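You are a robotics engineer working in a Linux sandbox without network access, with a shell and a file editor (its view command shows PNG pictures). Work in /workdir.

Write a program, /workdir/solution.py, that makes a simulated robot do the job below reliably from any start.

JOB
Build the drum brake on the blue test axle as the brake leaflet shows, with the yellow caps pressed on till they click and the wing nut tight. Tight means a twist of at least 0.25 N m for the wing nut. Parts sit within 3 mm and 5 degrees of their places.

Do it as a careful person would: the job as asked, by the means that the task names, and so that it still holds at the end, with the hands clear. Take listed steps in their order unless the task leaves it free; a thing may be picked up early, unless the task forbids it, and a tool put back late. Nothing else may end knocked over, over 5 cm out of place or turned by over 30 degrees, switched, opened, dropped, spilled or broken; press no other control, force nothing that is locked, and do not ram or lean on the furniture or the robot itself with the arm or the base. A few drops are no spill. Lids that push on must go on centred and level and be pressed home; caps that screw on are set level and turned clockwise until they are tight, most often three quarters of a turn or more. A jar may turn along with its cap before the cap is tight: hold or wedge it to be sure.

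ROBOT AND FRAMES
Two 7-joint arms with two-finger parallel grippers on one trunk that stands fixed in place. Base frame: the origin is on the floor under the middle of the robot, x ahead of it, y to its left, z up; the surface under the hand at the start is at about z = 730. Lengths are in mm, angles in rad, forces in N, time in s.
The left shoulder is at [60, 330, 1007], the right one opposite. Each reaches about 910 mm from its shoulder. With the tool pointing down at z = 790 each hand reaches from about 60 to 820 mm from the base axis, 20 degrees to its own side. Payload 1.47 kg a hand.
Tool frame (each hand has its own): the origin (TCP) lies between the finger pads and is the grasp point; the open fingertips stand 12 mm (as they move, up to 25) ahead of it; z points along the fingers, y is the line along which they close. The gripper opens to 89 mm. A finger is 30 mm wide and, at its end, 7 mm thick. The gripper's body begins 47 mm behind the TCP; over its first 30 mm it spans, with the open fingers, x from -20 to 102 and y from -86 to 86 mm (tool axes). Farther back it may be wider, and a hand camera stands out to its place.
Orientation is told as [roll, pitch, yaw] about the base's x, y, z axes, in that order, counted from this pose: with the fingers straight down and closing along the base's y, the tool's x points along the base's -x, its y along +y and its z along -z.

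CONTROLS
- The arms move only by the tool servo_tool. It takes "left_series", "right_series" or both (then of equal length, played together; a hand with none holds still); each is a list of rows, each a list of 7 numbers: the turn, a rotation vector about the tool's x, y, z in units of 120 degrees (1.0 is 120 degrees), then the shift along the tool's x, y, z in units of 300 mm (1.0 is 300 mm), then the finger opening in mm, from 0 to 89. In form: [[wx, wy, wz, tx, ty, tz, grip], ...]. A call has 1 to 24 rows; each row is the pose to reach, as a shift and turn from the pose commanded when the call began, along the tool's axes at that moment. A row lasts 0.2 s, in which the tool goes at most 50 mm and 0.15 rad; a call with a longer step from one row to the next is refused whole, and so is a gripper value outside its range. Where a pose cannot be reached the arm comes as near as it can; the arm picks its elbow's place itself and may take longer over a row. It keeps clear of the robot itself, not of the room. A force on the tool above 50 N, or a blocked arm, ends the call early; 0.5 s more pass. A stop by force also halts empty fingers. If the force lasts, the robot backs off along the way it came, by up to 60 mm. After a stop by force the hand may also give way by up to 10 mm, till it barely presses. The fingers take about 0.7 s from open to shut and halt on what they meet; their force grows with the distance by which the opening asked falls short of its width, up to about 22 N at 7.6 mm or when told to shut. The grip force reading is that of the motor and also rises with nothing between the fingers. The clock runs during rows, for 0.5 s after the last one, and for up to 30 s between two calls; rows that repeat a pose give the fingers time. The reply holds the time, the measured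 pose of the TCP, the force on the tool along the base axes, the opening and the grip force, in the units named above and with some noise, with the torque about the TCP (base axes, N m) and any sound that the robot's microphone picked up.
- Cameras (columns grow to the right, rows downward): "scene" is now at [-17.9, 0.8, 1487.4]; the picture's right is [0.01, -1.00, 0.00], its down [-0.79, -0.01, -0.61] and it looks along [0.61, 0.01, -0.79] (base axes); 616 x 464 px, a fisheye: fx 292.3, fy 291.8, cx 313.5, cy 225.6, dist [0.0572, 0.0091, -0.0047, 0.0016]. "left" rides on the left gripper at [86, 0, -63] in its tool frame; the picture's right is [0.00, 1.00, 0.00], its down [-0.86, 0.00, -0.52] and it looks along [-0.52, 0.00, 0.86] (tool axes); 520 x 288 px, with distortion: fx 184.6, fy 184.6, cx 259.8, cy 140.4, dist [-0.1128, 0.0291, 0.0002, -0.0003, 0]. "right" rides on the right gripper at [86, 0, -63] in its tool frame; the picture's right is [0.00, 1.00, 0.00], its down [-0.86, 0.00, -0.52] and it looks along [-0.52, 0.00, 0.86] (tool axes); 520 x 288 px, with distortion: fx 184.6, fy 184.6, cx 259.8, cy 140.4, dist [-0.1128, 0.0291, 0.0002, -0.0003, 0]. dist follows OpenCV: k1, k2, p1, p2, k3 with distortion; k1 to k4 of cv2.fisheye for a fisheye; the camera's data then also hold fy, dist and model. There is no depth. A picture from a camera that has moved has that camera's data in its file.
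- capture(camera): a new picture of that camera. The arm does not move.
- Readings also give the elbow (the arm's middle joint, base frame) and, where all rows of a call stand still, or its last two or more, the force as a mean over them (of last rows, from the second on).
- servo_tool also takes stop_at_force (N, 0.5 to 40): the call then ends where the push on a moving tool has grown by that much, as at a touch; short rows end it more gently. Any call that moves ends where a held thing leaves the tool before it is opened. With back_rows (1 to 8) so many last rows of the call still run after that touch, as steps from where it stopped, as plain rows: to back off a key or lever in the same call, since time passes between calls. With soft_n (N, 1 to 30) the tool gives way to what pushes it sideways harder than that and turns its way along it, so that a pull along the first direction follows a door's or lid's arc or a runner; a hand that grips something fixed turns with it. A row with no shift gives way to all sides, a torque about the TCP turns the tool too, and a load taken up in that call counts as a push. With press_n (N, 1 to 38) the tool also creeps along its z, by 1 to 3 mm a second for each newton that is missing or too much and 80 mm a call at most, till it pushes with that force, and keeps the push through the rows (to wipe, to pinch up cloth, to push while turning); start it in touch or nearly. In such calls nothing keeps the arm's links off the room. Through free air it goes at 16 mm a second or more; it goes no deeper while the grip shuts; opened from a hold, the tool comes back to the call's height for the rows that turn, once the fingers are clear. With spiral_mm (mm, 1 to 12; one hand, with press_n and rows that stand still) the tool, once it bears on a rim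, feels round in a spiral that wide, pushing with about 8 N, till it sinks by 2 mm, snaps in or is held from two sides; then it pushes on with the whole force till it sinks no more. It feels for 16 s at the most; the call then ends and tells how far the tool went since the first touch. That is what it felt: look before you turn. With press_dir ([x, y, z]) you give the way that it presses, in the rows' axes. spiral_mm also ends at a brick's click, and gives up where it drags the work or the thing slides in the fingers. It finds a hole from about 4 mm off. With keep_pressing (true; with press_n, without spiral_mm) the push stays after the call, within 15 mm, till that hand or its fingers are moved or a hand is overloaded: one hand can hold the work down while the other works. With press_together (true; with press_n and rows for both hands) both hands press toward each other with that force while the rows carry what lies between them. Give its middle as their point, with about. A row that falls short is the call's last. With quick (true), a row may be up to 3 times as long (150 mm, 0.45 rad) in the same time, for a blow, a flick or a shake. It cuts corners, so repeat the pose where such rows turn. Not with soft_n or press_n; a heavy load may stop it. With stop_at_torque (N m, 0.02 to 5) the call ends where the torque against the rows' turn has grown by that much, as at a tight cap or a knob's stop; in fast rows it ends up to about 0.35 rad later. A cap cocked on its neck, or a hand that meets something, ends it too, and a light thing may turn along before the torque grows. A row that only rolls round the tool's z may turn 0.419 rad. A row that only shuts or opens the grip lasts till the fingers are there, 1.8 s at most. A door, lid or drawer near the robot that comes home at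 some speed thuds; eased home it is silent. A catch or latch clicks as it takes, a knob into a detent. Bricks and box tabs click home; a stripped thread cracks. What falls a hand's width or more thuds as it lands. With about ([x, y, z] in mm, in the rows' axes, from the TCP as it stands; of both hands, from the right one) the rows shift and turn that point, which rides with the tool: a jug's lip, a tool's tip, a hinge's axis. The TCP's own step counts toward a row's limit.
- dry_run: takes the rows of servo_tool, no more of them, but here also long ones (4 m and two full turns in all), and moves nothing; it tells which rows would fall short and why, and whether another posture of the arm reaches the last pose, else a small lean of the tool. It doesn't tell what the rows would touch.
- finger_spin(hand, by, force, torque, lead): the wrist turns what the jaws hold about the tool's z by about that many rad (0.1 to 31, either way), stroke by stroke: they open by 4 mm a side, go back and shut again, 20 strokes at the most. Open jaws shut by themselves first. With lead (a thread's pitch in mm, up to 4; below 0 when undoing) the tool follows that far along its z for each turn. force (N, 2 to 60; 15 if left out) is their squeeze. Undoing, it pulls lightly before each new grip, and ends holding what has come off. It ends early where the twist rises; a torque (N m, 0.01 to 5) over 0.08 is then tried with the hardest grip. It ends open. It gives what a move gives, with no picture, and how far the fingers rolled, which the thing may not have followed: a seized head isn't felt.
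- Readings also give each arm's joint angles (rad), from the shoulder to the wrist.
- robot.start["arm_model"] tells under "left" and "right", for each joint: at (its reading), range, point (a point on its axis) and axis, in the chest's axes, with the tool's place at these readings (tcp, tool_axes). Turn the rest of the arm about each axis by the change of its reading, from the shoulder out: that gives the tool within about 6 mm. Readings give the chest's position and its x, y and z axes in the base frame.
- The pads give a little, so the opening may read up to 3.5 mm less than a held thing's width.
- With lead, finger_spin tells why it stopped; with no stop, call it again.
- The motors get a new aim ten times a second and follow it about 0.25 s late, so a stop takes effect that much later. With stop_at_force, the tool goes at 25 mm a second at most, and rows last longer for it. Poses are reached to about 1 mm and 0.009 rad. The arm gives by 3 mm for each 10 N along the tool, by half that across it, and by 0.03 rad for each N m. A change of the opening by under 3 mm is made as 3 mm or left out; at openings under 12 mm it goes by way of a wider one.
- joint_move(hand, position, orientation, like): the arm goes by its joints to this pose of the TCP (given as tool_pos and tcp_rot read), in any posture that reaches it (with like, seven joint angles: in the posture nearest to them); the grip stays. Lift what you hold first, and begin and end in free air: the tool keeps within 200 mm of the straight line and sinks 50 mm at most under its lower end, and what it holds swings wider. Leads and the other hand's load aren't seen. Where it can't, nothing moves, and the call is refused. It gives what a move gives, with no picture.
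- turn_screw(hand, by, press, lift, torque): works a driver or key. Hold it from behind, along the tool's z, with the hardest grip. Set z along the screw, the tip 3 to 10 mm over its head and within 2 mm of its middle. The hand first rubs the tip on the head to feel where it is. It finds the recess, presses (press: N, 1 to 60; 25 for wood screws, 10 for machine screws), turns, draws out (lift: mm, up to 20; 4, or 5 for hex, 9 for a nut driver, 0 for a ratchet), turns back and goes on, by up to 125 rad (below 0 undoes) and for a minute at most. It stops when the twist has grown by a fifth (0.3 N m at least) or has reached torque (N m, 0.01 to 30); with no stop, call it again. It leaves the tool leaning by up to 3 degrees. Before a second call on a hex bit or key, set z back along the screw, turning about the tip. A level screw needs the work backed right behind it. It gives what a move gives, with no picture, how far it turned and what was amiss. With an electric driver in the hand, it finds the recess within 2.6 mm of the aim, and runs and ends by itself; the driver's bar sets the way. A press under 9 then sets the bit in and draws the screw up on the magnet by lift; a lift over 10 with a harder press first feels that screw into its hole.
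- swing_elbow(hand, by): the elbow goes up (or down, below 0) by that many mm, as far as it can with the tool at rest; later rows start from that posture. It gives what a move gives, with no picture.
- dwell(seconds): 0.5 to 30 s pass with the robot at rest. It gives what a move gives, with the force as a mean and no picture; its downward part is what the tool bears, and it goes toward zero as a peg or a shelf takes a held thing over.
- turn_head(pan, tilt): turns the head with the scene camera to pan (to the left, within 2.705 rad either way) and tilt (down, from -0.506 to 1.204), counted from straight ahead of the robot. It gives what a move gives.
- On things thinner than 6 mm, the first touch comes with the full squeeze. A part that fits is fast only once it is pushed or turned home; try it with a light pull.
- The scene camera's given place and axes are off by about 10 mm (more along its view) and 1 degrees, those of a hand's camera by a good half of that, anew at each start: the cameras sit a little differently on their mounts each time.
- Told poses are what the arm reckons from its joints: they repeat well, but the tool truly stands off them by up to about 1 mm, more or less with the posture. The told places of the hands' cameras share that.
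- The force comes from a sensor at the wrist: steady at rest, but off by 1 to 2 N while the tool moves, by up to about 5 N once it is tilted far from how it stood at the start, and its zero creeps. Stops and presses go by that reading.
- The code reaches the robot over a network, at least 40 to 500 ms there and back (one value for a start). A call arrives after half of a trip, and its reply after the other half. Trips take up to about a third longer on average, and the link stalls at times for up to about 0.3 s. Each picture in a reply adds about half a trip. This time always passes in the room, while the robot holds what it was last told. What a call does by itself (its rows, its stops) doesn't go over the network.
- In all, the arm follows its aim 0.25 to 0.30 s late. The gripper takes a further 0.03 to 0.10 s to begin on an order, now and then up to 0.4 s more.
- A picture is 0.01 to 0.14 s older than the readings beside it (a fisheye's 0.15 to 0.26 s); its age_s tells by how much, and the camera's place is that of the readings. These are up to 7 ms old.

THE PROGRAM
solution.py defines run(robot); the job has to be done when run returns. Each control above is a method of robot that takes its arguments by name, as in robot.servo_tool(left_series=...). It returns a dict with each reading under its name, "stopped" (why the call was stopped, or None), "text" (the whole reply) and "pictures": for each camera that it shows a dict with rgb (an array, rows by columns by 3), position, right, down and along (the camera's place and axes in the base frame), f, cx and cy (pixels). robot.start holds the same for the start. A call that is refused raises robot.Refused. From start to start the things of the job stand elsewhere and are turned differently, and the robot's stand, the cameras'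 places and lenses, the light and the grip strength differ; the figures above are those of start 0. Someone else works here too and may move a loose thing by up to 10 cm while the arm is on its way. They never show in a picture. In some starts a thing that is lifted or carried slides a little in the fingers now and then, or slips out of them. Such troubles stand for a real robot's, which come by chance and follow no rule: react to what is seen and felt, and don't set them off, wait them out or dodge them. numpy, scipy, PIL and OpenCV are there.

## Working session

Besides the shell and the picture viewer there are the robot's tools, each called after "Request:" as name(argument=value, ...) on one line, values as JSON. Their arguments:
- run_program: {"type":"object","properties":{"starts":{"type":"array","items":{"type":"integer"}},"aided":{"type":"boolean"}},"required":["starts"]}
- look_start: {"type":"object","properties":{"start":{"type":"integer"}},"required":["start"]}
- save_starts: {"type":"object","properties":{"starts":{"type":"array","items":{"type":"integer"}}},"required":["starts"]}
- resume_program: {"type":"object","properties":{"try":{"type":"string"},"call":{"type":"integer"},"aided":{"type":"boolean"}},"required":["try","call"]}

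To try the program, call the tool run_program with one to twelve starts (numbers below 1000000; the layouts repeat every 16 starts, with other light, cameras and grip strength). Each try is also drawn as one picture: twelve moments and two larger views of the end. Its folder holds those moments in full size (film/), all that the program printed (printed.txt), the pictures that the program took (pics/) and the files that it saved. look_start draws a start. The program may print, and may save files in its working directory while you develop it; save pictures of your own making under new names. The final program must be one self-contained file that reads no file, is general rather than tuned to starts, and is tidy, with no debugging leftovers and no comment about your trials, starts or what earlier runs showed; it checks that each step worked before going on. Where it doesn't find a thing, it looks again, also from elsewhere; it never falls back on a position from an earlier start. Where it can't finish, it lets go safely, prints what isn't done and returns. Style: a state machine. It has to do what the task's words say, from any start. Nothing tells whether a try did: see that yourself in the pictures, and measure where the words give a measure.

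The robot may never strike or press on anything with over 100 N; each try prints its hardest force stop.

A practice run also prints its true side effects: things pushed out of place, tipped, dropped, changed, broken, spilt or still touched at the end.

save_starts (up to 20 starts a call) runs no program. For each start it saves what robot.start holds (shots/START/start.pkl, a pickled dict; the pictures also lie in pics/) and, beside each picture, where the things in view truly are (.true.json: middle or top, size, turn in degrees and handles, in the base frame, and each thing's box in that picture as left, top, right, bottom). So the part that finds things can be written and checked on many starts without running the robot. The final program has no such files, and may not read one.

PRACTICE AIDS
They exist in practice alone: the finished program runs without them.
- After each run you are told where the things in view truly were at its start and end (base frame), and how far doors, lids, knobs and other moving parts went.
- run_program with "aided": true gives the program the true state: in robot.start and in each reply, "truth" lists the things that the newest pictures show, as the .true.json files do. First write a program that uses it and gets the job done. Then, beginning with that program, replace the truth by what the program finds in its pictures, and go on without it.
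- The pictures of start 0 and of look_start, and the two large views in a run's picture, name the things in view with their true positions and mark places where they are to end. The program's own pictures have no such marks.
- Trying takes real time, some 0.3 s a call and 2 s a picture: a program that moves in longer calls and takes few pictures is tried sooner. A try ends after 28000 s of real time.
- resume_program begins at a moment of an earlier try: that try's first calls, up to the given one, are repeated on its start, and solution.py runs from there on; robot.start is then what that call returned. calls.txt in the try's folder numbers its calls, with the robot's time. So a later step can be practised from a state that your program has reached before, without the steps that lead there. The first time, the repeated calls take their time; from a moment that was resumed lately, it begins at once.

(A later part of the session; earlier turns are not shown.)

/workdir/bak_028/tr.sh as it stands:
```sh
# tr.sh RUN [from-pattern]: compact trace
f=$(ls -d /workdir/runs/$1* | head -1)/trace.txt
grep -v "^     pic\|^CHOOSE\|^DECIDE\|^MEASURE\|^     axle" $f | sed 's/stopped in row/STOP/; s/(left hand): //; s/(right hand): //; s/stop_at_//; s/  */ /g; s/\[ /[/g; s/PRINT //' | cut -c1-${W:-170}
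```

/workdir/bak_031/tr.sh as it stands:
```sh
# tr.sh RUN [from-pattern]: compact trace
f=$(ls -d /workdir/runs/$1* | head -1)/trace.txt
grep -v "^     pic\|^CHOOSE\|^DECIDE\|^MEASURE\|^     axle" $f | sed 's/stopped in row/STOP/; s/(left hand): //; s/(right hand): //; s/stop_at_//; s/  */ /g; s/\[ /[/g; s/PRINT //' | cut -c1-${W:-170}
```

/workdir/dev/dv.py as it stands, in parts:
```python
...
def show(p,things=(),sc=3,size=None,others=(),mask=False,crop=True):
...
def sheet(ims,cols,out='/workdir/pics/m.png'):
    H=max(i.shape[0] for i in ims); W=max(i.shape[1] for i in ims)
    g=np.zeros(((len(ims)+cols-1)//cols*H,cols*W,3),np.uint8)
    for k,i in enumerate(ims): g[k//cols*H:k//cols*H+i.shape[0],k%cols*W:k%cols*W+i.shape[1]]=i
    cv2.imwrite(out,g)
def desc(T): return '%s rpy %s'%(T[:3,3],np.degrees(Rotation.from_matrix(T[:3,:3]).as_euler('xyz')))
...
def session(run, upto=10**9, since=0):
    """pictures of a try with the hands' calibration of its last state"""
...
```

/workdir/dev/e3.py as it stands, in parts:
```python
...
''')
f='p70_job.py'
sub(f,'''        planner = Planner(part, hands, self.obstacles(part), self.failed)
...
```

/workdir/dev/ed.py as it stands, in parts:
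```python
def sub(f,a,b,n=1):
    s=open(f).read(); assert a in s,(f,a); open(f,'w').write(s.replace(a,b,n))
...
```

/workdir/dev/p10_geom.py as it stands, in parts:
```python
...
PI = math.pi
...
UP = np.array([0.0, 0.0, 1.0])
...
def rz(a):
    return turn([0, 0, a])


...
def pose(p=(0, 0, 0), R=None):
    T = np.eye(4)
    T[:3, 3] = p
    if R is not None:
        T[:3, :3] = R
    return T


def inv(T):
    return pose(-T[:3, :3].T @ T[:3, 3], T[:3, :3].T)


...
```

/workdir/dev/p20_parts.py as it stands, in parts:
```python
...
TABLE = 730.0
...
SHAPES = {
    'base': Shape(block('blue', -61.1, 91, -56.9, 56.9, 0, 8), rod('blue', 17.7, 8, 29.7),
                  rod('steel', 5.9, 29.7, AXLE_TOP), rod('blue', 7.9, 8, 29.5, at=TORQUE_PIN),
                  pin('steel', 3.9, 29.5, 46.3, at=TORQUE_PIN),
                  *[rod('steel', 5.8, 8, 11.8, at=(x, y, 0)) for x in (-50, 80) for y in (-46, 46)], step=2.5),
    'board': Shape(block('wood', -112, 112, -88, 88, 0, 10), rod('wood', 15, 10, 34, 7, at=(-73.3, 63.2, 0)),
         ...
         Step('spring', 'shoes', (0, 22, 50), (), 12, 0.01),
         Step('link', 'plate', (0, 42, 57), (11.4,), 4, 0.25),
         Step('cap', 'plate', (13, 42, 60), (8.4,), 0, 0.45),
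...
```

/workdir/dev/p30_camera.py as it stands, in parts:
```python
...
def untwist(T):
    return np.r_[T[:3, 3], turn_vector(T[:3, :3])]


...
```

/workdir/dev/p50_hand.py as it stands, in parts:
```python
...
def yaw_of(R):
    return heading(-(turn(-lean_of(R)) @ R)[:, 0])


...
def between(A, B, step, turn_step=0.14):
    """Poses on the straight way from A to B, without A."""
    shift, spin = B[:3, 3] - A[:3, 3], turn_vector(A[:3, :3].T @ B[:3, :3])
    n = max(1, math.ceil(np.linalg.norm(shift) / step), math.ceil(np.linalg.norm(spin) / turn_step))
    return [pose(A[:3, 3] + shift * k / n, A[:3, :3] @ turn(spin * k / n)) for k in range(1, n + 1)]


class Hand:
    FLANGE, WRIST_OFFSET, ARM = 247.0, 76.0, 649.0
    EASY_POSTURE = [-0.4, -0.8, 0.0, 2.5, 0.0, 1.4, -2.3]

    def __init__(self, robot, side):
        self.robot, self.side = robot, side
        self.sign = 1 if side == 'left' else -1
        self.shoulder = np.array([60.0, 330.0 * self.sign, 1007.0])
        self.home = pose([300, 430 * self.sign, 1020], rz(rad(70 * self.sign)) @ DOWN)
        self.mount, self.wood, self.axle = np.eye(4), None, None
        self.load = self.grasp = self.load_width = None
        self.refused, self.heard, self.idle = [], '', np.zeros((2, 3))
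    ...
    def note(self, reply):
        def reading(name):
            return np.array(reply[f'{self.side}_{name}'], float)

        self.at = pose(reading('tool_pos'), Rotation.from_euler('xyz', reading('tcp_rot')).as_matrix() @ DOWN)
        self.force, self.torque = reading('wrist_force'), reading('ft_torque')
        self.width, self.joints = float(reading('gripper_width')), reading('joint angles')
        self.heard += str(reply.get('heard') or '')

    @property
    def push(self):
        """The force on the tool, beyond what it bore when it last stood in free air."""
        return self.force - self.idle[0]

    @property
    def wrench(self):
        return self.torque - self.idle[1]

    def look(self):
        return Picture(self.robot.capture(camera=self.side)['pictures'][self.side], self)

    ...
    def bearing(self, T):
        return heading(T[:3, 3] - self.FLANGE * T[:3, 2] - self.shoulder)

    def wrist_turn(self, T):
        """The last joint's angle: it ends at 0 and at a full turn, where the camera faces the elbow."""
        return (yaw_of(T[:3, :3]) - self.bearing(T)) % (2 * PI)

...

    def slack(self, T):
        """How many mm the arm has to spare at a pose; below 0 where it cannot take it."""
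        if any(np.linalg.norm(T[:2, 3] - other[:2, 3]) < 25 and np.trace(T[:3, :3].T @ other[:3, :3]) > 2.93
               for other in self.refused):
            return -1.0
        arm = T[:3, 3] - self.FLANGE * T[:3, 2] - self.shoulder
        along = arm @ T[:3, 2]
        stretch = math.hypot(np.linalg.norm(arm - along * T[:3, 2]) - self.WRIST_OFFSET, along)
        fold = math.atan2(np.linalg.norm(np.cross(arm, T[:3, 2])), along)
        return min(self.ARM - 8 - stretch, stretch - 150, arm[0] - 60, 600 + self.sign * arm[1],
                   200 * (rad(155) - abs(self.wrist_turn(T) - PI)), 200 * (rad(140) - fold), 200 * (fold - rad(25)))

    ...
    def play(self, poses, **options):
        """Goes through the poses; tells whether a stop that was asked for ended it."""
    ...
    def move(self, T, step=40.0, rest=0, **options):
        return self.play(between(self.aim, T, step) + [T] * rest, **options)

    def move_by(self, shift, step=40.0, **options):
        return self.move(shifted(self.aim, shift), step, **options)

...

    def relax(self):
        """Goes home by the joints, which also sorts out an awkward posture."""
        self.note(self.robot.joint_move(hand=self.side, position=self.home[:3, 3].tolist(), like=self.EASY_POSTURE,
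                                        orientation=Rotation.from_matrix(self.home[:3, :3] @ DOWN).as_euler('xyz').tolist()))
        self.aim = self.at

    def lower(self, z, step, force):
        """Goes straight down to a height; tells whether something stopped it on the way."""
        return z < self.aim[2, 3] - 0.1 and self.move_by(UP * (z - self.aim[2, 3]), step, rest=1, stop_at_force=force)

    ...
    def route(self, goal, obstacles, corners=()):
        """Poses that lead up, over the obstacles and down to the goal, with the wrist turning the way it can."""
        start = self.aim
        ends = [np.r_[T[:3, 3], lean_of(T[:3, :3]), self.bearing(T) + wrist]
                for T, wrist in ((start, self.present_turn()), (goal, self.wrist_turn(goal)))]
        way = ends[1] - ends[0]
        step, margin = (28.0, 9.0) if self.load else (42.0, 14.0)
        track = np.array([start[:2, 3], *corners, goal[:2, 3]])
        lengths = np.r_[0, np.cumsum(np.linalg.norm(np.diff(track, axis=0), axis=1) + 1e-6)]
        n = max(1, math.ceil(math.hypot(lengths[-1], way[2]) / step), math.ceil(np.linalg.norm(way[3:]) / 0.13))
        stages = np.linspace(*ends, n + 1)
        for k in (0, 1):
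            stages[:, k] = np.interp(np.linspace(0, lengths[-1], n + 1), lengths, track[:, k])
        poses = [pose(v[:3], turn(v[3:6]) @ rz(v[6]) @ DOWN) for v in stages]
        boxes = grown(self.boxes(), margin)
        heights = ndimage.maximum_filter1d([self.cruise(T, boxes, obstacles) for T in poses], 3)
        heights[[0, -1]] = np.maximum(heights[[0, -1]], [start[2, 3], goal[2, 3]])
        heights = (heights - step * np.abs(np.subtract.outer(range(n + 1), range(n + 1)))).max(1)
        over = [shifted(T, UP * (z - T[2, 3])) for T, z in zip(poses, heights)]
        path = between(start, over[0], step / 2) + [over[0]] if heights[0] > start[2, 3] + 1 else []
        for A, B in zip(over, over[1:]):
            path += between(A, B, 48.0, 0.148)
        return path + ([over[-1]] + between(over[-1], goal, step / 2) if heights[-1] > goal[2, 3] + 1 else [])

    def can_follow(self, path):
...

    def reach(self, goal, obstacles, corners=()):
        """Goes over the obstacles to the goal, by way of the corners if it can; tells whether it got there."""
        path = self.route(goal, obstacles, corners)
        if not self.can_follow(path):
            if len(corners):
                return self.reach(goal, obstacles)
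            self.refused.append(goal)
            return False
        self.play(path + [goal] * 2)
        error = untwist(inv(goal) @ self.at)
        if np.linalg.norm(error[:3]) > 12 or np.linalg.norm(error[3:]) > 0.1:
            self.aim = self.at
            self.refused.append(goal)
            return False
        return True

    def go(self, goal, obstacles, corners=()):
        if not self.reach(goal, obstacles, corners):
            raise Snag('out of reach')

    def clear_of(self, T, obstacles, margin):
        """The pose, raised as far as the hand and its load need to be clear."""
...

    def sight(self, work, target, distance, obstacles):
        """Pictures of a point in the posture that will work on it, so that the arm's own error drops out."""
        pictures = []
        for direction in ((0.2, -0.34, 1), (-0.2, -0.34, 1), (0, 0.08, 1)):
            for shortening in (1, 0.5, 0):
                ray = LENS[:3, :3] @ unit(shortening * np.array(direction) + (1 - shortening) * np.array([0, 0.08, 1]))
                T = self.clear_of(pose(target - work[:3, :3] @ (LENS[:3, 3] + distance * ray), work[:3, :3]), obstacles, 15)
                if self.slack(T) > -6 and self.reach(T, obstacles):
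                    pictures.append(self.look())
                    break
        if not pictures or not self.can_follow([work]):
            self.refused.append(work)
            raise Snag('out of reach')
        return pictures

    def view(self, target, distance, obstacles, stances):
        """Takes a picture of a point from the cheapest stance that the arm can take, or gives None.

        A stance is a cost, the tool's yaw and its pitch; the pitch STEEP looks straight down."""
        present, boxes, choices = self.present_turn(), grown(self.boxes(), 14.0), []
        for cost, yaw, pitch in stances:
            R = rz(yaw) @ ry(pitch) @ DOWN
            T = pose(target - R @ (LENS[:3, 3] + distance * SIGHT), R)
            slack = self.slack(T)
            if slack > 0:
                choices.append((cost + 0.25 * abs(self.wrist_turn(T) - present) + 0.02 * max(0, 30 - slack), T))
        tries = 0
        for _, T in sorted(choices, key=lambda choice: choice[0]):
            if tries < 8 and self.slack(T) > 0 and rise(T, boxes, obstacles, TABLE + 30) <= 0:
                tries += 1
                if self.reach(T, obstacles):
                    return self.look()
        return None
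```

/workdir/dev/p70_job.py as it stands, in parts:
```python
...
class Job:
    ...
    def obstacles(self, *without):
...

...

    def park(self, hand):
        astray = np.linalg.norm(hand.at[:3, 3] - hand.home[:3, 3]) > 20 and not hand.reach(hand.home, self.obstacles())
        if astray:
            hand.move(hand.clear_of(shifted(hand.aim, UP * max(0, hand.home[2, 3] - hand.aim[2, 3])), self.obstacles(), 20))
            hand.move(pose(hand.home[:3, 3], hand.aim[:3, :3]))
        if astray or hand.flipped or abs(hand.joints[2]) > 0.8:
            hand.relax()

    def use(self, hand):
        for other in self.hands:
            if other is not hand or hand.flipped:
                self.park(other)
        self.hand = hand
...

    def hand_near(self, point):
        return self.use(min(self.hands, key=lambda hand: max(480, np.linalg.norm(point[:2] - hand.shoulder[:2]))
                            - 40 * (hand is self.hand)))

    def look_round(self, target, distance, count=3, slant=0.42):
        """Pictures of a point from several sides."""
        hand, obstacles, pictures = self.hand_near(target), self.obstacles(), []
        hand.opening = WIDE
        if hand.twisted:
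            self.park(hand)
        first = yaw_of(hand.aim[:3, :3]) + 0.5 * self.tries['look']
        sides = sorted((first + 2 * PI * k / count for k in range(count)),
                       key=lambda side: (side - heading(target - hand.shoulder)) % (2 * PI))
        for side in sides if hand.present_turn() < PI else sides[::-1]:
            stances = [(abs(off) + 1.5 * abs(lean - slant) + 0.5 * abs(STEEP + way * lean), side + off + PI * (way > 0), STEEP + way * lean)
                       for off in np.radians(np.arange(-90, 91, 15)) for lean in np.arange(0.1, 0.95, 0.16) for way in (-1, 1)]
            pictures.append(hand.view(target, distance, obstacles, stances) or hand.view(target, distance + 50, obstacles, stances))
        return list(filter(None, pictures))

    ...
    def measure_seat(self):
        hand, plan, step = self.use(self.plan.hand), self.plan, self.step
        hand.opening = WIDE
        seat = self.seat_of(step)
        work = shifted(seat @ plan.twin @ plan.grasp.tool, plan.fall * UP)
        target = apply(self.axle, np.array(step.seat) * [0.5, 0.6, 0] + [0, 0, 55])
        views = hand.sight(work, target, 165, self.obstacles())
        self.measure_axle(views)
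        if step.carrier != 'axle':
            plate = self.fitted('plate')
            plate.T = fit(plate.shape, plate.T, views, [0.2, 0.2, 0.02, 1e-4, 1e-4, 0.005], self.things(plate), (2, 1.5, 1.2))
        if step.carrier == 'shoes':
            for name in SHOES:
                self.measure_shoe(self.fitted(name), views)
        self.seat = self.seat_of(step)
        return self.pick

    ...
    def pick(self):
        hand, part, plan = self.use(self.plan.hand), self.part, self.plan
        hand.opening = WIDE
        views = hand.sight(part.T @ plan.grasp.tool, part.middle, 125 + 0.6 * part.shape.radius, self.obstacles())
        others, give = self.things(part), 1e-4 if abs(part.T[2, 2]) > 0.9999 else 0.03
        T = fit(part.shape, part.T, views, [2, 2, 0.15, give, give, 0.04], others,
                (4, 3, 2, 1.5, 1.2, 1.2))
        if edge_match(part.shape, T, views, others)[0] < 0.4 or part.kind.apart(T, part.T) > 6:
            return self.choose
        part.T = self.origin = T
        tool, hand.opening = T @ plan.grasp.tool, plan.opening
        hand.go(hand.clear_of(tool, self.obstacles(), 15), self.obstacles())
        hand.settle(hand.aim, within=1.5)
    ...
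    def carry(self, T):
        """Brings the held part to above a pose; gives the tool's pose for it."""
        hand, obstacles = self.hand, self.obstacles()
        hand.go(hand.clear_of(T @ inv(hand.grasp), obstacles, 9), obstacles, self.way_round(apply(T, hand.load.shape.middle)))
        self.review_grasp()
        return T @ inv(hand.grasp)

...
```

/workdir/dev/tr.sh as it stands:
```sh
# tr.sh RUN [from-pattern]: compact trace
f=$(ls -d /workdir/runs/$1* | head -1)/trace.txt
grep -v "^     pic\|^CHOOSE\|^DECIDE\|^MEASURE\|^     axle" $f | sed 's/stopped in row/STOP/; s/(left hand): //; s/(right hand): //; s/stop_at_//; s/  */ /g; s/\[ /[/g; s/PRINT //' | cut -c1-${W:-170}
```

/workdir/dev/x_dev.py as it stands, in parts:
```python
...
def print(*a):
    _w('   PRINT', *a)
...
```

```bash
cd /workdir/dev && W=230 sh tr.sh 034_start299 | grep -v "^ cloud" | sed -n '60,112p'; echo; W=230 sh tr.sh 034_start298 | grep -v "^ cloud" | sed -n '40,122p' | grep -v dry
```

```text
 near cam score 481 match 0.73 moved 1.3 [469.7 99. 743.7][-0. -0. -89.1]
CHECK #260 t396 cpu78 cam 
 check cam [0.66 0.59 -0.85 -0. 0. 0.02]
 cam fitted
INSPECT #260 t396 cpu78 leading shoe 
 near leading shoe score 9109 match 0.75 moved 0.5 [346.6 -236.5 730.1][-0. -0. 169.7]
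 plan right cost 0.74 w 9.7 open 23.7 15.7 fall 0.4 tool [50.1 0. 39.9][0. 0. -90.] goal None
PICK #282 t431 cpu80 leading shoe [0.46 0.68 0.4 ]
 held w 10.1 grasp err [0.53 0. 0.02 0. 0. 0. ]
EXTRACT #300 t453 cpu80 leading shoe 
INSERT #300 t453 cpu80 leading shoe 
 #302 {} 18 [51.5 0.3 112.4] F [0. 0.3 -0.4] M [-70. 10. 10.] w 10.1 
 check held leading shoe [0.52 1080.53] 0 [0.73 0.62 0.36 0.32 0.39] [-0.32 0.72 0.31 -0.01 0.01 -0.01]
 #304 {} 2 [50.8 -0.5 105.8] F [0. 0.1 -0.7] M [-50. 10. -10.] w 10.1 
 #305 {} 2 [51.1 0.5 105.7] F [-0.1 -0.1 -1. ] M [-10. -10. 0.] w 10.1 
 #306 {'force': 3.5} 9 [50.9 0.7 98.9] F [0.3 0.9 0.4] M [-70. -10. 10.] w 10.1 
 #307 {'force': 7} 2 [50.9 0.7 99. ] F [0.2 0.9 0.3] M [-70. -10. 10.] w 10.1 
 #308 {'force': 7} 8 [50.9 0.7 92.2] F [0. 0.1 0.4] M [-20. 0. 10.] w 10.1 
 #309 {} 3 [49.8 -0.4 92. ] F [0. 0.2 0.5] M [-30. 0. 10.] w 10.1 
 #310 {'force': 7} 5 [50. -0. 77.8] F [0.1 0.2 0.5] M [-20. 10. 10.] w 10.1 
 #311 {'force': 5} 6 [50. 0.1 75. ] F [0. -0.4 3.1] M [0. 130. 20.] w 10.1 
 #312 {} 3 [50.1 0.2 74.4] F [0.2 -0.4 2.1] M [20. 20. 10.] w 15.0 
 #313 {} 1 [49.6 -0.1 77.4] F [-0.2 0.2 1.1] M [-20. -20. 0.] w 15.0 
 #314 {} 2 [50.2 -0.2 100.2] F [0. 0.2 0.9] M [-40. 0. 0.] w 15.0 
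INSPECT #314 t476 cpu81 leading shoe 
 near leading shoe score 5396 match 0.77 moved 0.7 [510.9 99. 764.6][-0. -0. -89.6]
CHECK #325 t495 cpu82 leading shoe 
 check leading shoe [0.42 -0.04 0.11 -0. 0. 0.01]
 leading shoe fitted
INSPECT #325 t495 cpu82 trailing shoe 
 near trailing shoe score 12466 match 0.80 moved 1.7 [423.2 132.3 729.8][0. 0. -30.2]
 plan left cost 0.59 w 9.7 open 23.7 15.7 fall 0.3 tool [-50.1 0. 39.9][0. 0. -90.] goal None
PICK #346 t526 cpu84 trailing shoe [1.24 0.41 -0.84]
 held w 10.1 grasp err [0.05 0. 0.12 0. 0. 0. ]
EXTRACT #366 t550 cpu85 trailing shoe 
INSERT #366 t550 cpu85 trailing shoe 
 #368 {} 16 [-51.9 1. 111.9] F [0. 0.2 -1.4] M [-30. 0. 0.] w 10.1 
 check held trailing shoe [0.47 976.52] 0 [0.69 0.4 0.35 0.34 0.38] [0.65 0.53 0.51 -0. -0.01 0.02]
 #370 {} 2 [-51.1 1.4 106.1] F [0.1 0.3 -0.7] M [-50. 10. 0.] w 10.1 
 #371 {'force': 3.5} 9 [-50.9 1. 99.9] F [-1.1 0.4 1.9] M [-50. -80. -10.] w 10.1 
 #372 {'force': 7} 2 [-51. 0.9 99.6] F [-1.5 0.6 2.6] M [-60. -120. -10.] w 10.1 
 #373 {'force': 7} 8 [-51.5 0.5 91.1] F [-1.4 0.6 -0.6] M [70. 90. -20.] w 10.1 
 #374 {} 3 [-50.8 -0.3 91.8] F [-3. 0.7 -0.4] M [80. 90. -60.] w 10.1 
 #375 {'force': 7} 5 [-50.6 -0.4 82.8] F [-1.5 0.7 -0.1] M [10. 30. -30.] w 10.1 STOP 5 the force 
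 #376 {} 1 [-50.9 -0.3 84.5] F [-0.7 0.3 -0.4] M [0. -70. -10.] w 10.1 
 #377 {'force': 7} 3 [-50.8 -0.2 79.8] F [-2.8 0.4 5.2] M [0. -70. -80.] w 10.1 
 #378 {'force': 5} 6 [-51.1 -0.7 78.3] F [-1.7 0.5 2.2] M [60. -20. -30.] w 10.1 STOP 6 the force 
 #379 {} 1 [-51. -0.7 78.4] F [-0.7 -0.3 1.1] M [70. -10. -30.] w 10.1 
 #380 {} 3 [-51. -0.7 78.4] F [-0.1 0. 0.4] M [-10. -20. 0.] w 15.0 
 #381 {} 1 [-50.8 -0.7 82.9] F [-0.2 -0.4 0.5] M [50. -30. 0.] w 15.0 
 #382 {} 1 [-50.6 -0.1 99.6] F [-0.4 -0.3 0. ] M [20. -60. 0.] w 15.0 
INSPECT #382 t574 cpu85 trailing shoe 
 near trailing shoe score 1778 match 0.53 moved 9.4 [512. 98.6 757.9][1.7 -1.2 -89. ]

PICK #290 t394 cpu154 drum [-1.01 0.9 1.39]
 held w 29.6 grasp err [-0.04 0.04 -0.07 0. 0. 0. ]
EXTRACT #307 t414 cpu155 drum 
SET_DOWN #307 t414 cpu155 drum 
 #309 {} 8 [-200.4 104.7 73.4] F [-0.1 0. -3.7] M [0. -20. 0.] w 29.2 
 check held drum [0.53 1896.4 ] 0 [0.6 0.47 0.27 0.3 0.32 0.6 0.6 0.61 0.62] [0.31 0.1 0.34 0. 0. 0.01]
 #311 {} 2 [-200.3 104.6 73.3] F [-0.2 0. -3.6] M [0. -20. 0.] w 29.2 
 #312 {'force': 5} 3 [-200.2 104.9 69.2] F [0.2 -0.1 0.1] M [10. 30. 0.] w 29.2 
 #313 {'force': 3.5} 8 [-200.4 104.6 65.6] F [-0.2 0.1 1.6] M [-20. -10. 0.] w 29.2 STOP 7 the force 
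 #314 {} 1 [-199.3 104.3 66.2] F [0.3 -0.1 0.1] M [0. 40. 0.] w 29.2 
 #315 {} 3 [-200.2 104.4 66.2] F [0.1 0. 3.5] M [-10. 20. 0.] w 40.1 
 #316 {} 1 [-199.4 104.2 70.6] F [0.1 -0.1 3.6] M [0. 10. -10.] w 40.1 
 #317 {} 2 [-199.3 104.9 92.1] F [0.2 -0.2 3.4] M [30. 20. -10.] w 40.1 
INSPECT #317 t426 cpu155 cam 
 near cam score 2094 match 0.60 moved 14.8 [588.3 82.1 746.7][-171.1 71.5 -65.2]
 plan left cost 6.45 w 19.4 open 28.4 29.4 fall 0.0 tool [-24.6 0. 27.3][0. 67.5 180. ] goal [503.7 200.2 730. ][0. 0. 12.5]
PICK #326 t438 cpu159 cam [0.87 0.63 -0.52]
 held w 20.1 grasp err [0.49 0. -0.23 0. 0. 0. ]
EXTRACT #343 t458 cpu159 cam 
SET_DOWN #343 t458 cpu159 cam 
 #345 {} 24 [-194. -79.7 42.5] F [1.1 2.9 -1.1] M [-80. -100. -170.] w 20.1 
 check held cam [0.33 228.03] 1 [0.51 0.75 0.54 0.43 0.47] [-3.26 0.23 1.52 0. 0.05 0. ]
 #347 {} 2 [-194.8 -79.3 42.5] F [1. 2.9 -1.1] M [-90. -90. -170.] w 20.1 
 #348 {'force': 5} 3 [-194.6 -79.5 36.1] F [0.2 0. 0.1] M [0. 30. 10.] w 20.1 
 #349 {'force': 3.5} 8 [-194. -79.1 29.4] F [0.1 -0.1 0. ] M [0. 10. 10.] w 20.1 
 #350 {} 3 [-193.8 -79.2 29.1] F [0.2 -0.1 0.6] M [0. 10. 20.] w 29.2 
 #351 {} 10 [-186.4 -114.5 46.6] F [-0.1 0.1 0.7] M [-10. 10. -30.] w 29.2 
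 #352 {} 1 [-186.8 -114.7 46.4] F [0. -0.1 0.5] M [10. 0. 0.] w 29.2 
INSPECT #352 t474 cpu159 cam 
 near cam score 1444 match 0.67 moved 2.1 [504.1 198.3 729.5][-0. 0. 12.8]
 plan left cost 0.17 w 7.6 open 21.6 17.6 fall 0.0 tool [0. 0. 54.9][0. 0. -90.] goal None
 measure_seat: it found no way there; nothing moved
RECOVER #368 t494 cpu161 cam [-0.16 -0.45 0.18]
 joint_move 371 left None [-0.445, -0.775, 0.035, 2.527, 0.028, 1.388, -2.344] [-90.1, 256.1, 1253.0] [300.2, 430.0, 1020.6] [0.0, -0.1, 0.2] 
INSPECT #371 t500 cpu161 cam 
 near cam score 1475 match 0.67 moved 0.7 [504. 198.2 729.4][-0. 0. 13.1]
 plan left cost 0.35 w 7.6 open 21.6 17.6 fall 0.0 tool [0. 0. 54.9][0. 0. 90.] goal None
PICK #391 t530 cpu163 cam [-0.15 0.68 0.94]
 held w 8.2 grasp err [0.8 0. 0.11 0. 0. 0. ]
EXTRACT #409 t548 cpu164 cam 
INSERT #409 t548 cpu164 cam 
 #411 {} 20 [-0.3 -41.5 100.1] F [0.1 0. -0.2] M [-10. 10. 0.] w 8.2 
 check held cam [0.52 130.93] 1 [0.53 0.63 0.57 0.63 0.48] [-0.03 -0.04 4. 0. 0.09 0. ]
 #413 {} 2 [0.3 -44.4 98.9] F [-0.6 -0.1 2.7] M [-40. 60. 0.] w 8.2 
 #414 {} 2 [0.2 -43.7 98.5] F [-1.6 0. 4. ] M [-30. 150. -10.] w 8.2 
 #415 {'force': 3.5} 9 [0.1 -43.1 99.2] F [1.8 0.2 -1.5] M [20. -110. 0.] w 8.2 STOP 4 the force 
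 #416 {'press_n': 8, 'spiral_mm': 4} 3 [-3.5 -34.5 96.4] F [3.6 1.4 2.8] M [90. -300. 10.] w 8.2 
 #417 {} 1 [-2.8 -35.9 96.6] F [2.9 0.2 -1.5] M [30. -210. 10.] w 8.2 
 #418 {} 2 [-1.4 -41.7 96.6] F [6. 1.5 -0.3] M [80. -390. 10.] w 8.2 
 #419 {} 2 [-1. -43.1 96.5] F [6.1 1.4 -2.1] M [110. -370. 10.] w 8.2 
 #420 {} 2 [-1.1 -43.5 96.6] F [5.8 1.5 -3.3] M [100. -330. 10.] w 8.2 
 #421 {} 2 [-0.9 -43.4 97. ] F [4.6 2.6 -3.4] M [150. -280. 30.] w 8.2 
 #422 {'force': 3.5} 9 [-0.7 -43.2 96.6] F [-2.2 -2.5 0.2] M [-150. 140. -30.] w 8.5 STOP 5 the force 
 #423 {'press_n': 8, 'spiral_mm': 4} 3 [-0.7 -39.5 92.6] F [-9.3 -0.6 7.1] M [-10. 350. 40.] w 8.5 
 #424 {'force': 7} 6 [-0.4 -39.8 92.6] F [-3.3 -1.4 1.1] M [-110. 150. -10.] w 8.5 STOP 3 the force 
 #425 {} 1 [-0.1 -40.2 94.5] F [-2.7 -2.4 -0.9] M [-160. 170. -30.] w 8.5 
 #426 {'force': 7} 6 [-0.4 -40. 92.8] F [-2.5 -2.1 0.2] M [-110. 170. -20.] w 8.5 STOP 3 the force 
 #427 {} 1 [1.1 -40.6 94.5] F [-2.8 -2.5 -1.2] M [-130. 220. -20.] w 8.5 
 #428 {'force': 7} 6 [0.8 -40.4 92.9] F [-2.7 -2.1 -0.1] M [-150. 170. -20.] w 8.5 STOP 3 the force 
 #429 {} 1 [0.7 -40.6 94.7] F [-2.5 -2.6 -0.9] M [-130. 200. -30.] w 8.5 
 #430 {'force': 7} 6 [0.8 -40.4 93.1] F [-2.5 -2.3 0. ] M [-100. 160. -20.] w 8.5 STOP 3 the force 
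 #431 {} 1 [1.9 -41.9 94.6] F [-2.6 -2.5 -1. ] M [-140. 180. -30.] w 8.5 
 insert: the part sticks
RECOVER #431 t606 cpu164 cam [-0.13 0.67 0.9 ]
 check held cam [0.14 158.64] 0 [0.2 0.18 0.19 0.19 0.19] [0.06 0.11 1.36 0. -0.01 -0. ]
 #438 {'force': 3.5} 8 [-122.6 -39.3 57.9] F [0. -0.2 0.5] M [40. 0. -10.] w 8.5 STOP 7 the force 
AUDIT #444 t623 cpu164 cam 
INSPECT #444 t623 cpu164 cam 
 near cam score 1523 match 0.57 moved 41.6 [513.4 145.7 736.5][-84.4 0.4 -166. ]
 plan right cost 6.10 w 7.6 open 21.6 17.6 fall 0.0 tool [0. -18.9 42. ][90. -90. 0.] goal [541. 129.5 739.7][-90. 0. 104.]
PICK #453 t636 cpu167 cam [0.46 0.33 -0.01]
 held w 8.2 grasp err [-0.25 0. 0.82 0. 0. 0. ]
EXTRACT #475 t668 cpu167 cam 
SET_DOWN #475 t668 cpu167 cam 
 #477 {} 17 [-119.9 -58.5 38.7] F [0.2 0.1 -0.5] M [0. 30. 0.] w 8.2 
 check held cam [0.61 193.59] 0 [0.64 0.39 0.26 0.45 0.43] [-0.12 0.01 -0.25 -0. -0. 0. ]
 #479 {} 2 [-119.9 -58.6 38.5] F [0.2 0.2 -0.5] M [-10. 30. 0.] w 8.2 
 #480 {'force': 5} 3 [-119.9 -58.4 33.3] F [-0.2 -0.1 0.2] M [10. -40. 10.] w 8.2 
```

```bash
cd /workdir/runs && for d in 03[124]_*; do awk -v d=$d '/^INSERT/{p=$5" "$6} /spiral_mm/{print d, p, $0}' $d/trace.txt | sed 's/  */ /g; s/{.*}//; s/\[ /[/g' | cut -c1-130; done | sort -k2,2 -s; cat ../dev/dv.py
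```

```text
032_start280 cam #299  3 [27.3 -42. 61.4] F [-0.2 -1. 2.3] M [20. -20. -40.] w 20.0 stopped in row 3 (right hand): it sank a ): it
034_start288 cam #208  3 [-0.6 -42.7 69. ] F [-0.9 0.6 8.1] M [30. -20. 10.] w 8.1 
034_start298 cam #416  3 [-3.5 -34.5 96.4] F [3.6 1.4 2.8] M [90. -300. 10.] w 8.2 
034_start298 cam #423  3 [-0.7 -39.5 92.6] F [-9.3 -0.6 7.1] M [-10. 350. 40.] w 8.5 
034_start299 cam #247  3 [-0.4 -43.2 70. ] F [0.2 0.9 2.8] M [-10. 60. 0.] w 8.0 stopped in row 3 (left hand): it sank an : it san
031_start259 cap #1168  3 [13.4 49.6 92. ] F [0. 3.4 6.5] M [40. 40. 0.] w 14.1 
034_start289 cap #677  3 [-12.9 43.1 88.6] F [-1. 0.3 2.6] M [30. 60. 0.] w 14.8 stopped in row 3 (left hand): it sank an : it san
031_start256 drum #842  3 [1.5 1.3 104.8] F [0.1 0.4 1.2] M [-10. 80. 0.] w 29.4 stopped in row 3 (left hand): it sank an : it san
031_start266 drum #1185  3 [-0.7 -0. 104.5] F [0.8 -0.3 1.8] M [10. 0. 0.] w 27.7 stopped in row 3 (left hand): it sank an : it sa
032_start274 drum #868  3 [-2.3 0.8 105.7] F [0.2 0.1 1.1] M [40. -30. 0.] w 27.6 stopped in row 3 (left hand): it sank an : it sa
032_start284 drum #828  3 [-1.2 1. 104.5] F [-1.2 0.1 1.5] M [60. 30. 0.] w 27.5 stopped in row 3 (left hand): it sank an : it san
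034_start291 drum #1042  3 [0.8 -0.6 107.9] F [-0.3 2.8 9.6] M [10. -60. 0.] w 27.5 
034_start302 drum #835  3 [-0.7 -1.7 104. ] F [1. -1.1 2.3] M [10. -30. 10.] w 27.6 stopped in row 3 (left hand): it sank an : it 
034_start302 drum #882  3 [0.6 -1.3 104.4] F [1.6 -0.7 0.8] M [-30. 10. 0.] w 29.6 stopped in row 3 (left hand): it sank an : it s
031_start256 link #589  3 [0.3 42.9 80.7] F [-1.6 -0.4 1.8] M [-50. 60. 10.] w 42.9 stopped in row 3 (right hand): it sank a ): it
031_start266 link #695  3 [-1.2 43.4 80.7] F [-1.2 -0.1 2.1] M [10. 20. -10.] w 38.0 stopped in row 3 (right hand): it sank a ): i
032_start280 link #607  3 [1.8 40.3 83.2] F [0.5 0.8 0. ] M [-20. 10. -10.] w 16.7 stopped in row 3 (right hand): it sank a ): it 
032_start285 link #613  3 [-0.9 38.7 80.8] F [-1.8 -0.9 2.2] M [20. -20. 20.] w 42.8 stopped in row 3 (right hand): it sank a ): i
034_start288 link #534  3 [-0.4 42.8 83.1] F [-1.2 0. 1.8] M [-70. -50. 0.] w 16.8 stopped in row 3 (right hand): it sank a ): it 
032_start280 nut #1082  3 [-0.7 -0.8 133.1] F [0.4 -0.9 0.3] M [-40. 40. 20.] w 22.7 stopped in row 3 (left hand): it sank an : it
032_start284 nut #1002  3 [-1.1 -0.2 133.7] F [0. -0.3 0.5] M [20. -40. 0.] w 22.8 stopped in row 3 (left hand): it sank an : it s
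034_start289 nut #928  3 [0.5 -0.5 132.1] F [0.9 0.9 -0.4] M [-40. 80. 10.] w 22.9 stopped in row 3 (right hand): it sank a ): it 
031_start256 plate #221  3 [1.9 -0.8 63.5] F [1.2 -1.8 -0.4] M [-10. 50. 10.] w 25.9 stopped in row 3 (left hand): it sank an : it
031_start261 plate #227  3 [-0.7 -0.2 62.3] F [0.4 0.1 0.2] M [-20. 10. 0.] w 26.0 stopped in row 3 (left hand): it sank an : it s
031_start264 plate #188  3 [-1.7 -1.6 62.6] F [-0.1 0.1 1.4] M [-10. 0. 20.] w 25.5 stopped in row 3 (left hand): it sank an : it 
031_start266 plate #155  3 [1.2 -0.5 63.9] F [0.3 -1.1 1.6] M [60. 0. -10.] w 25.8 stopped in row 3 (left hand): it sank an : it s
032_start279 plate #199  3 [-0.4 -0.8 61.6] F [0.9 -0.9 1.3] M [60. 30. 10.] w 25.9 stopped in row 3 (left hand): it sank an : it 
032_start281 plate #189  3 [0.1 0.5 64.1] F [-0.2 -1.1 0.6] M [-40. -20. -10.] w 26.0 stopped in row 3 (left hand): it sank an : i
034_start288 plate #153  3 [1.1 -1.3 61.5] F [0.3 -0.3 1.2] M [60. 30. 10.] w 26.0 stopped in row 3 (left hand): it sank an : it s
034_start291 plate #276  3 [5.2 0.5 64. ] F [-0.4 -0.4 1.1] M [-40. -50. -30.] w 26.0 stopped in row 3 (left hand): it sank an : i
034_start298 plate #152  3 [-1.6 -1. 62.3] F [0.2 -0.3 1.7] M [-10. 10. 30.] w 25.5 stopped in row 3 (left hand): it sank an : it 
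034_start299 plate #191  3 [-0.6 -1.6 63. ] F [-1.3 0.1 0.9] M [40. -110. -10.] w 25.9 stopped in row 3 (left hand): it sank an : 
031_start257 washer #1052  3 [0.3 -0.9 115.3] F [0. -0.8 1.3] M [-40. 30. -10.] w 29.4 stopped in row 3 (right hand): it sank a ):
032_start285 washer #907  3 [-0.2 -0.8 113.8] F [-0.4 -0.4 1.3] M [30. -10. -10.] w 28.9 stopped in row 3 (right hand): it sank a 
032_start287 washer #946  3 [0.7 -1.4 115.3] F [-0.9 0.1 0.7] M [-10. -10. -10.] w 30.0 stopped in row 3 (right hand): it sank a )
034_start288 washer #839  3 [0.3 -0.7 115.2] F [-0.6 0.9 0.6] M [-30. -30. 0.] w 28.8 stopped in row 3 (right hand): it sank a ): 
034_start291 washer #1160  3 [-2. 0.7 125.7] F [-1.1 -0.7 1.3] M [40. -100. 0.] w 29.2 stopped in row 3 (right hand): it sank a ):
034_start291 washer #1289  3 [-0.3 0.6 118.1] F [0.5 0. 1.2] M [50. -10. -10.] w 28.7 stopped in row 3 (left hand): it sank an : i
034_start293 washer #988  3 [-0. 0.2 115.7] F [-0.1 0. 0.7] M [20. 10. 0.] w 28.8 stopped in row 3 (right hand): it sank a ): it s
# development helpers on top of the real modules
import json,glob,sys,os,time
sys.path.insert(0,'/workdir/dev')
_src=''.join(open(f).read() for f in sorted(glob.glob('/workdir/dev/p[0-9][0-9]_*.py')))
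exec(compile(_src,'sol','exec'))
np.set_printoptions(precision=2,suppress=True,linewidth=200)
class FakeHand:
    def __init__(s,side='right',mount=None): s.side=side; s.mount=np.eye(4) if mount is None else np.array(mount); s.width=89
def load(f,hand,opening=89):
    d=json.load(open(f[:-4]+'.json')); d['rgb']=cv2.imread(f)[...,::-1]
    if hand: hand.width=opening
    p=Picture(d,hand); p.name=f.split('/')[-1][:-4]; p.raw=d['rgb']; return p
def pics(run,hand,*ns,opening=89): return [load(glob.glob(f'/workdir/runs/{run}*/pics/{n:03d}_*.png')[0],hand,opening) for n in ns]
def show(p,things=(),sc=3,size=None,others=(),mask=False,crop=True):
    uvs=[p.project(apply(T,p.outline(s,T,others)[0])) for s,T in things]; al=np.vstack(uvs) if uvs else np.zeros((0,2))
    lo,hi=np.array([0,0]),p.size
    if crop and len(al): lo=np.clip(al.min(0)-12,0,p.size-20).astype(int); hi=np.clip(al.max(0)+12,lo+10,p.size).astype(int)
    if size: sc=min(size[0]/(hi[0]-lo[0]),size[1]/(hi[1]-lo[1]))
    im=(255*(p.raw[...,::-1]/255)**0.8).astype(np.uint8)
    if mask: im[~p.unmasked]=im[~p.unmasked]//2+np.array([90,0,90],np.uint8)
    im=cv2.resize(im[lo[1]:hi[1],lo[0]:hi[0]],None,fx=sc,fy=sc,interpolation=cv2.INTER_CUBIC)
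    for uv,c in zip(uvs,[(0,255,0),(255,255,0),(255,0,255),(0,128,255)]*9):
        for u in (uv-lo+0.5)*sc-0.5: cv2.circle(im,(int(u[0]*16),int(u[1]*16)),int(min(13,6*sc)),c,-1,cv2.LINE_AA,4)
    cv2.putText(im,p.name,(4,14),0,0.45,(255,255,255),1); return im
def sheet(ims,cols,out='/workdir/pics/m.png'):
    H=max(i.shape[0] for i in ims); W=max(i.shape[1] for i in ims)
    g=np.zeros(((len(ims)+cols-1)//cols*H,cols*W,3),np.uint8)
    for k,i in enumerate(ims): g[k//cols*H:k//cols*H+i.shape[0],k%cols*W:k%cols*W+i.shape[1]]=i
    cv2.imwrite(out,g)
def desc(T): return '%s rpy %s'%(T[:3,3],np.degrees(Rotation.from_matrix(T[:3,:3]).as_euler('xyz')))
import pickle
def loadlog(run):
    log=pickle.load(open(glob.glob(f'/workdir/runs/{run}*/log.pkl')[0],'rb'))
    H={'left':FakeHand('left'),'right':FakeHand('right'),None:None}; out=[]
    for k,(tag,side,w,d) in enumerate(log):
        h=H[side]
        if h: h.width=w
        p=Picture(d,h); p.name=f'{k}{side[0] if side else "s"}'; p.raw=d['rgb']; p.tag=tag; p.side=side; out.append(p)
    return H,out
NAMES={'backing plate':'plate','brake cam':'cam','leading shoe':'leading shoe','trailing shoe':'trailing shoe','return spring':'spring','link plate':'link','axle sleeve':'sleeve','brake drum':'drum','axle washer':'washer','pin cap':'cap','wing nut':'nut','brake parts board':'board'}
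def truth(k):
    out={}
    for f in glob.glob(f'/workdir/shots/{k%16}/pics/*.true.json'):
        d=json.load(open(f))
        for t in (d if isinstance(d,list) else d.get('things',d)):
            if t['name'] in NAMES: out[(t['name'],tuple(t['centre']))]=t
    res=[]
    for t in out.values():
        kind=NAMES[t['name']]; R=rz(rad(t['yaw'])); res.append((kind,pose(np.array(t['centre'])-R@SHAPES[kind].middle,R),t))
    return res
def calibrated(run):
    H,P=loadlog(run); f='/workdir/dev/cache_%s.pkl'%run
    if os.path.exists(f): c=pickle.load(open(f,'rb'))
    else:
        near=blue_patches(P[0])[0][0][:3,3]; c={}
        for s in ('left','right'):
            A=calibrate(H[s],[p for p in P if p.side==s and p.tag=='calib'],near); c[s]=(A,H[s].mount,H[s].wood)
        pickle.dump(c,open(f,'wb'))
    for s in c: H[s].axle,H[s].mount,H[s].wood=c[s]
    return H,P[1:]
def session(run, upto=10**9, since=0):
    """pictures of a try with the hands' calibration of its last state"""
    d=glob.glob(f'/workdir/runs/{run}*')[0]; S=pickle.load(open(d+'/states.pkl','rb')); last=S['states'][-1]
    H={s:FakeHand(s,v[0]) for s,v in zip(('left','right'),last['hands'])}
    for h,v in zip(H.values(),last['hands']): h.wood=v[1]
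    files=[f for f in sorted(glob.glob(d+'/pics/*.png'),key=lambda f:int(f.split('/')[-1].split('_')[0])) if 'scene' not in f and '/000_' not in f]
    P=[]
    for f,(n,side,w) in zip(files,S['pics']):
        if since<=n<=upto: p=load(f,H[side],w); p.number=n; p.side=side; P.append(p)
    g=Ground.__new__(Ground); g.__dict__.update(S['ground'] or {})
    return S['states'],H,P,g
```

```bash
cd /workdir/dev && cat > t22.py <<'EOF'
from dv import *
S,H,P,g=session('034_start299',391,366)
for p in P: print(p.number,p.side,p.name)
st=[s for s in S if s['call']==391][0]
T=[v[1] for v in st['parts'] if v[0]=='trailing shoe'][0]
print(desc(T))
sheet([show(p,[(SHAPES['trailing shoe'],T)],size=(620,460)) for p in P[:4]],2)
EOF
timeout 200 python3 t22.py
```

```text
369 left 410_left
385 left 427_left
388 left 430_left
391 left 433_left
[512.04  98.63 757.86] rpy [  1.74  -1.16 -89.03]
```

View /workdir/pics/m.png

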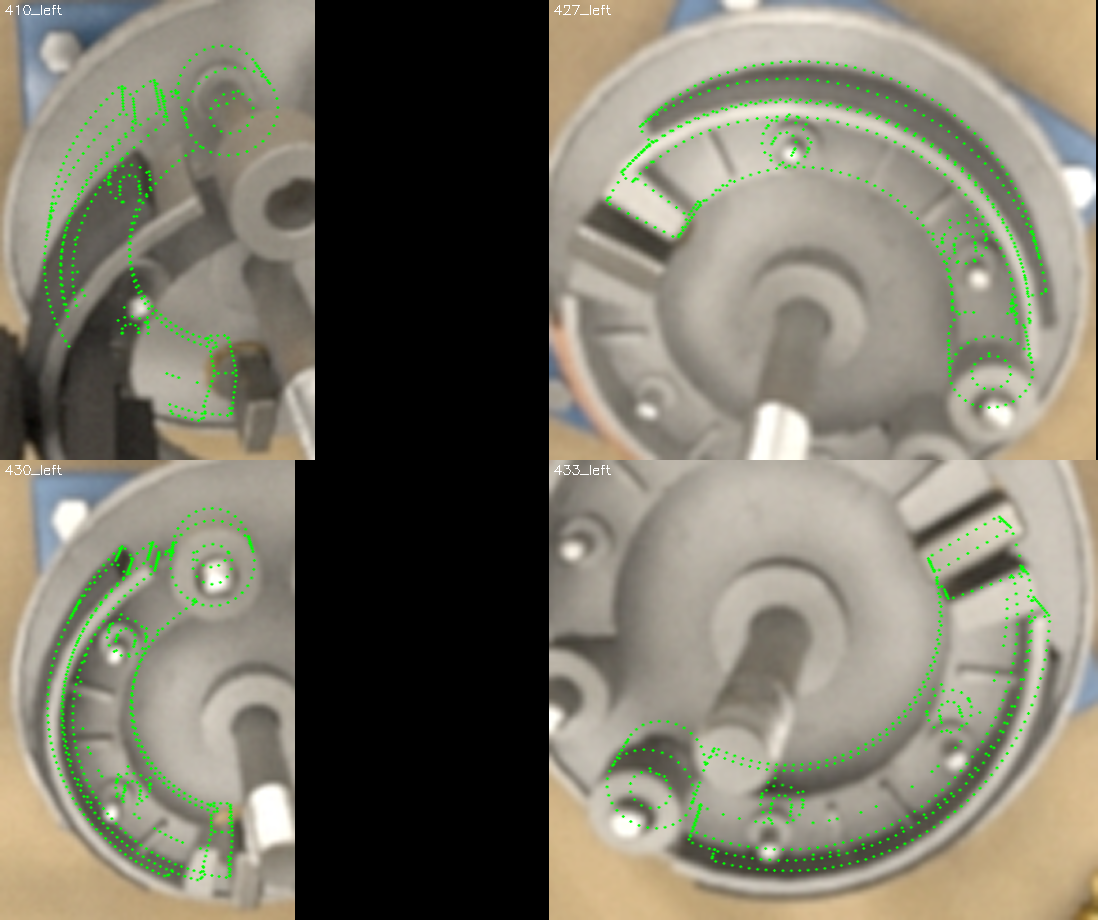

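```bash
cd /workdir/dev && cp -r /workdir/dev /workdir/bak_034 2>/dev/null; rm -f /workdir/bak_034/*.pkl; cat ed.py; cat > e_a.py <<'EOF'
from ed import *
f='p50_hand.py'
sub(f,"""    EASY_POSTURE = [-0.4, -0.8, 0.0, 2.5, 0.0, 1.4, -2.3]
""","")
between(f,"""    @property
    def twisted(self):""","""    def slack(self, T):""",'''    def wound(self, most):
        """Whether the arm has wound away from its natural posture, in which every joint has travel to spare."""
        aside = max(abs(self.joints[0] + self.sign * self.bearing(self.at)), abs(self.joints[2]))
        return aside > most or abs(self.joints[4]) > 1.6 and self.joints[5] < 0

''')
between(f,"""    def relax(self):""","""    def lower(self, z, step, force):""",'''    def unwind(self, goal, most):
        """Raises the elbow of a wound arm, else takes up the natural posture anew; tells whether that was done."""
        if not self.wound(most):
            return False
        self.note(self.robot.swing_elbow(hand=self.side, by=400))
        self.aim = self.at
        natural = [-self.sign * self.bearing(goal), 0, 0, 2.1, 0, 1.3, self.sign * (self.wrist_turn(goal) - PI)]
        for height in (30, 55, 80, 105):
            if not self.wound(most):
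                break
            ready = self.shoulder + rz(self.bearing(goal)) @ [420, 0, height]
            self.move_by(UP * max(0, TABLE + 190 - self.aim[2, 3]))
            self.move(pose(ready, self.aim[:3, :3]))
            with suppress(self.robot.Refused):
                self.note(self.robot.joint_move(hand=self.side, position=ready.tolist(), like=natural,
                                                orientation=[0.0, 0.0, yaw_of(goal[:3, :3])]))
            self.aim = self.at
        return not self.wound(most)

''')
between(f,"""    def reach(self, goal, obstacles, corners=()):""","""    def go(self""",'''    def reach(self, goal, obstacles, corners=(), winding=None):
        """Goes over the obstacles to the goal, by way of the corners if it can; tells whether it got there.

        An arm that arrives wound by more than winding is sorted out."""
        path = self.route(goal, obstacles, corners)
        if self.can_follow(path):
            self.play(path + [goal] * 2)
            if winding and self.unwind(goal, winding) and not self.is_at(goal):
                return self.reach(goal, obstacles)
            if self.is_at(goal):
                return True
            self.aim = self.at
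        elif len(corners) or self.unwind(goal, 0.4):
            return self.reach(goal, obstacles)
        self.refused.append(goal)
        return False

    def is_at(self, T):
        error = untwist(inv(T) @ self.at)
        return np.linalg.norm(error[:3]) < 12 and np.linalg.norm(error[3:]) < 0.1

''')
sub(f,"def sight(self, work, target, distance, obstacles):","def sight(self, work, target, distance, obstacles, winding):")
sub(f,"if self.slack(T) > -6 and self.reach(T, obstacles):","if self.slack(T) > -6 and self.reach(T, obstacles, winding=winding):")
sub(f,"""                if self.reach(T, obstacles):
                    return self.look()""","""                if self.reach(T, obstacles, winding=1.1):
                    return self.look()""")
sub(f,"step, margin = (28.0, 9.0) if self.load","step, margin = (28.0, 12.0) if self.load")
f='p70_job.py'
between(f,"    def park(self, hand):","    def hand_near(self",'''    def park(self, hand):
        if not hand.is_at(hand.home):
            hand.reach(hand.home, self.obstacles(), winding=1.1)

    def use(self, hand):
        for other in self.hands:
            if other is not hand:
                self.park(other)
        self.hand = hand
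        return hand

''')
sub(f,"""        if hand.twisted:
            self.park(hand)
""","")
sub(f,"views = hand.sight(work, target, 165, self.obstacles())","views = hand.sight(work, target, 165, self.obstacles(), 0.6)")
sub(f,"""125 + 0.6 * part.shape.radius, self.obstacles())
""","""125 + 0.6 * part.shape.radius, self.obstacles(),
                           None if plan.goal is None else 0.6)
""")
sub(f,"hand.go(hand.clear_of(T @ inv(hand.grasp), obstacles, 9), obstacles,","hand.go(hand.clear_of(T @ inv(hand.grasp), obstacles, 12), obstacles,")
sub('p20_parts.py',"(11.4,), 4, 0.25)","(11.4,), 6, 0.25)")
EOF
python3 e_a.py; head -22 p10_geom.py
```

```text
def sub(f,a,b,n=1):
    s=open(f).read(); assert a in s,(f,a); open(f,'w').write(s.replace(a,b,n))
def between(f,a,b,new):
    s=open(f).read(); i=s.index(a); j=s.index(b,i) if b else len(s); open(f,'w').write(s[:i]+new+s[j:])
import copy
import math
from collections import Counter, namedtuple
from functools import cache, cached_property

import cv2
import numpy as np
from scipy import ndimage
from scipy.spatial.transform import Rotation

# ---------------------------------------------------------------------------
# Geometry.  A pose is a 4 x 4 matrix; lengths are in mm, angles in rad.
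# ---------------------------------------------------------------------------

PI = math.pi
DOWN = np.diag([-1.0, 1.0, -1.0])
UP = np.array([0.0, 0.0, 1.0])


def rad(degrees):
    return math.radians(degrees)
```

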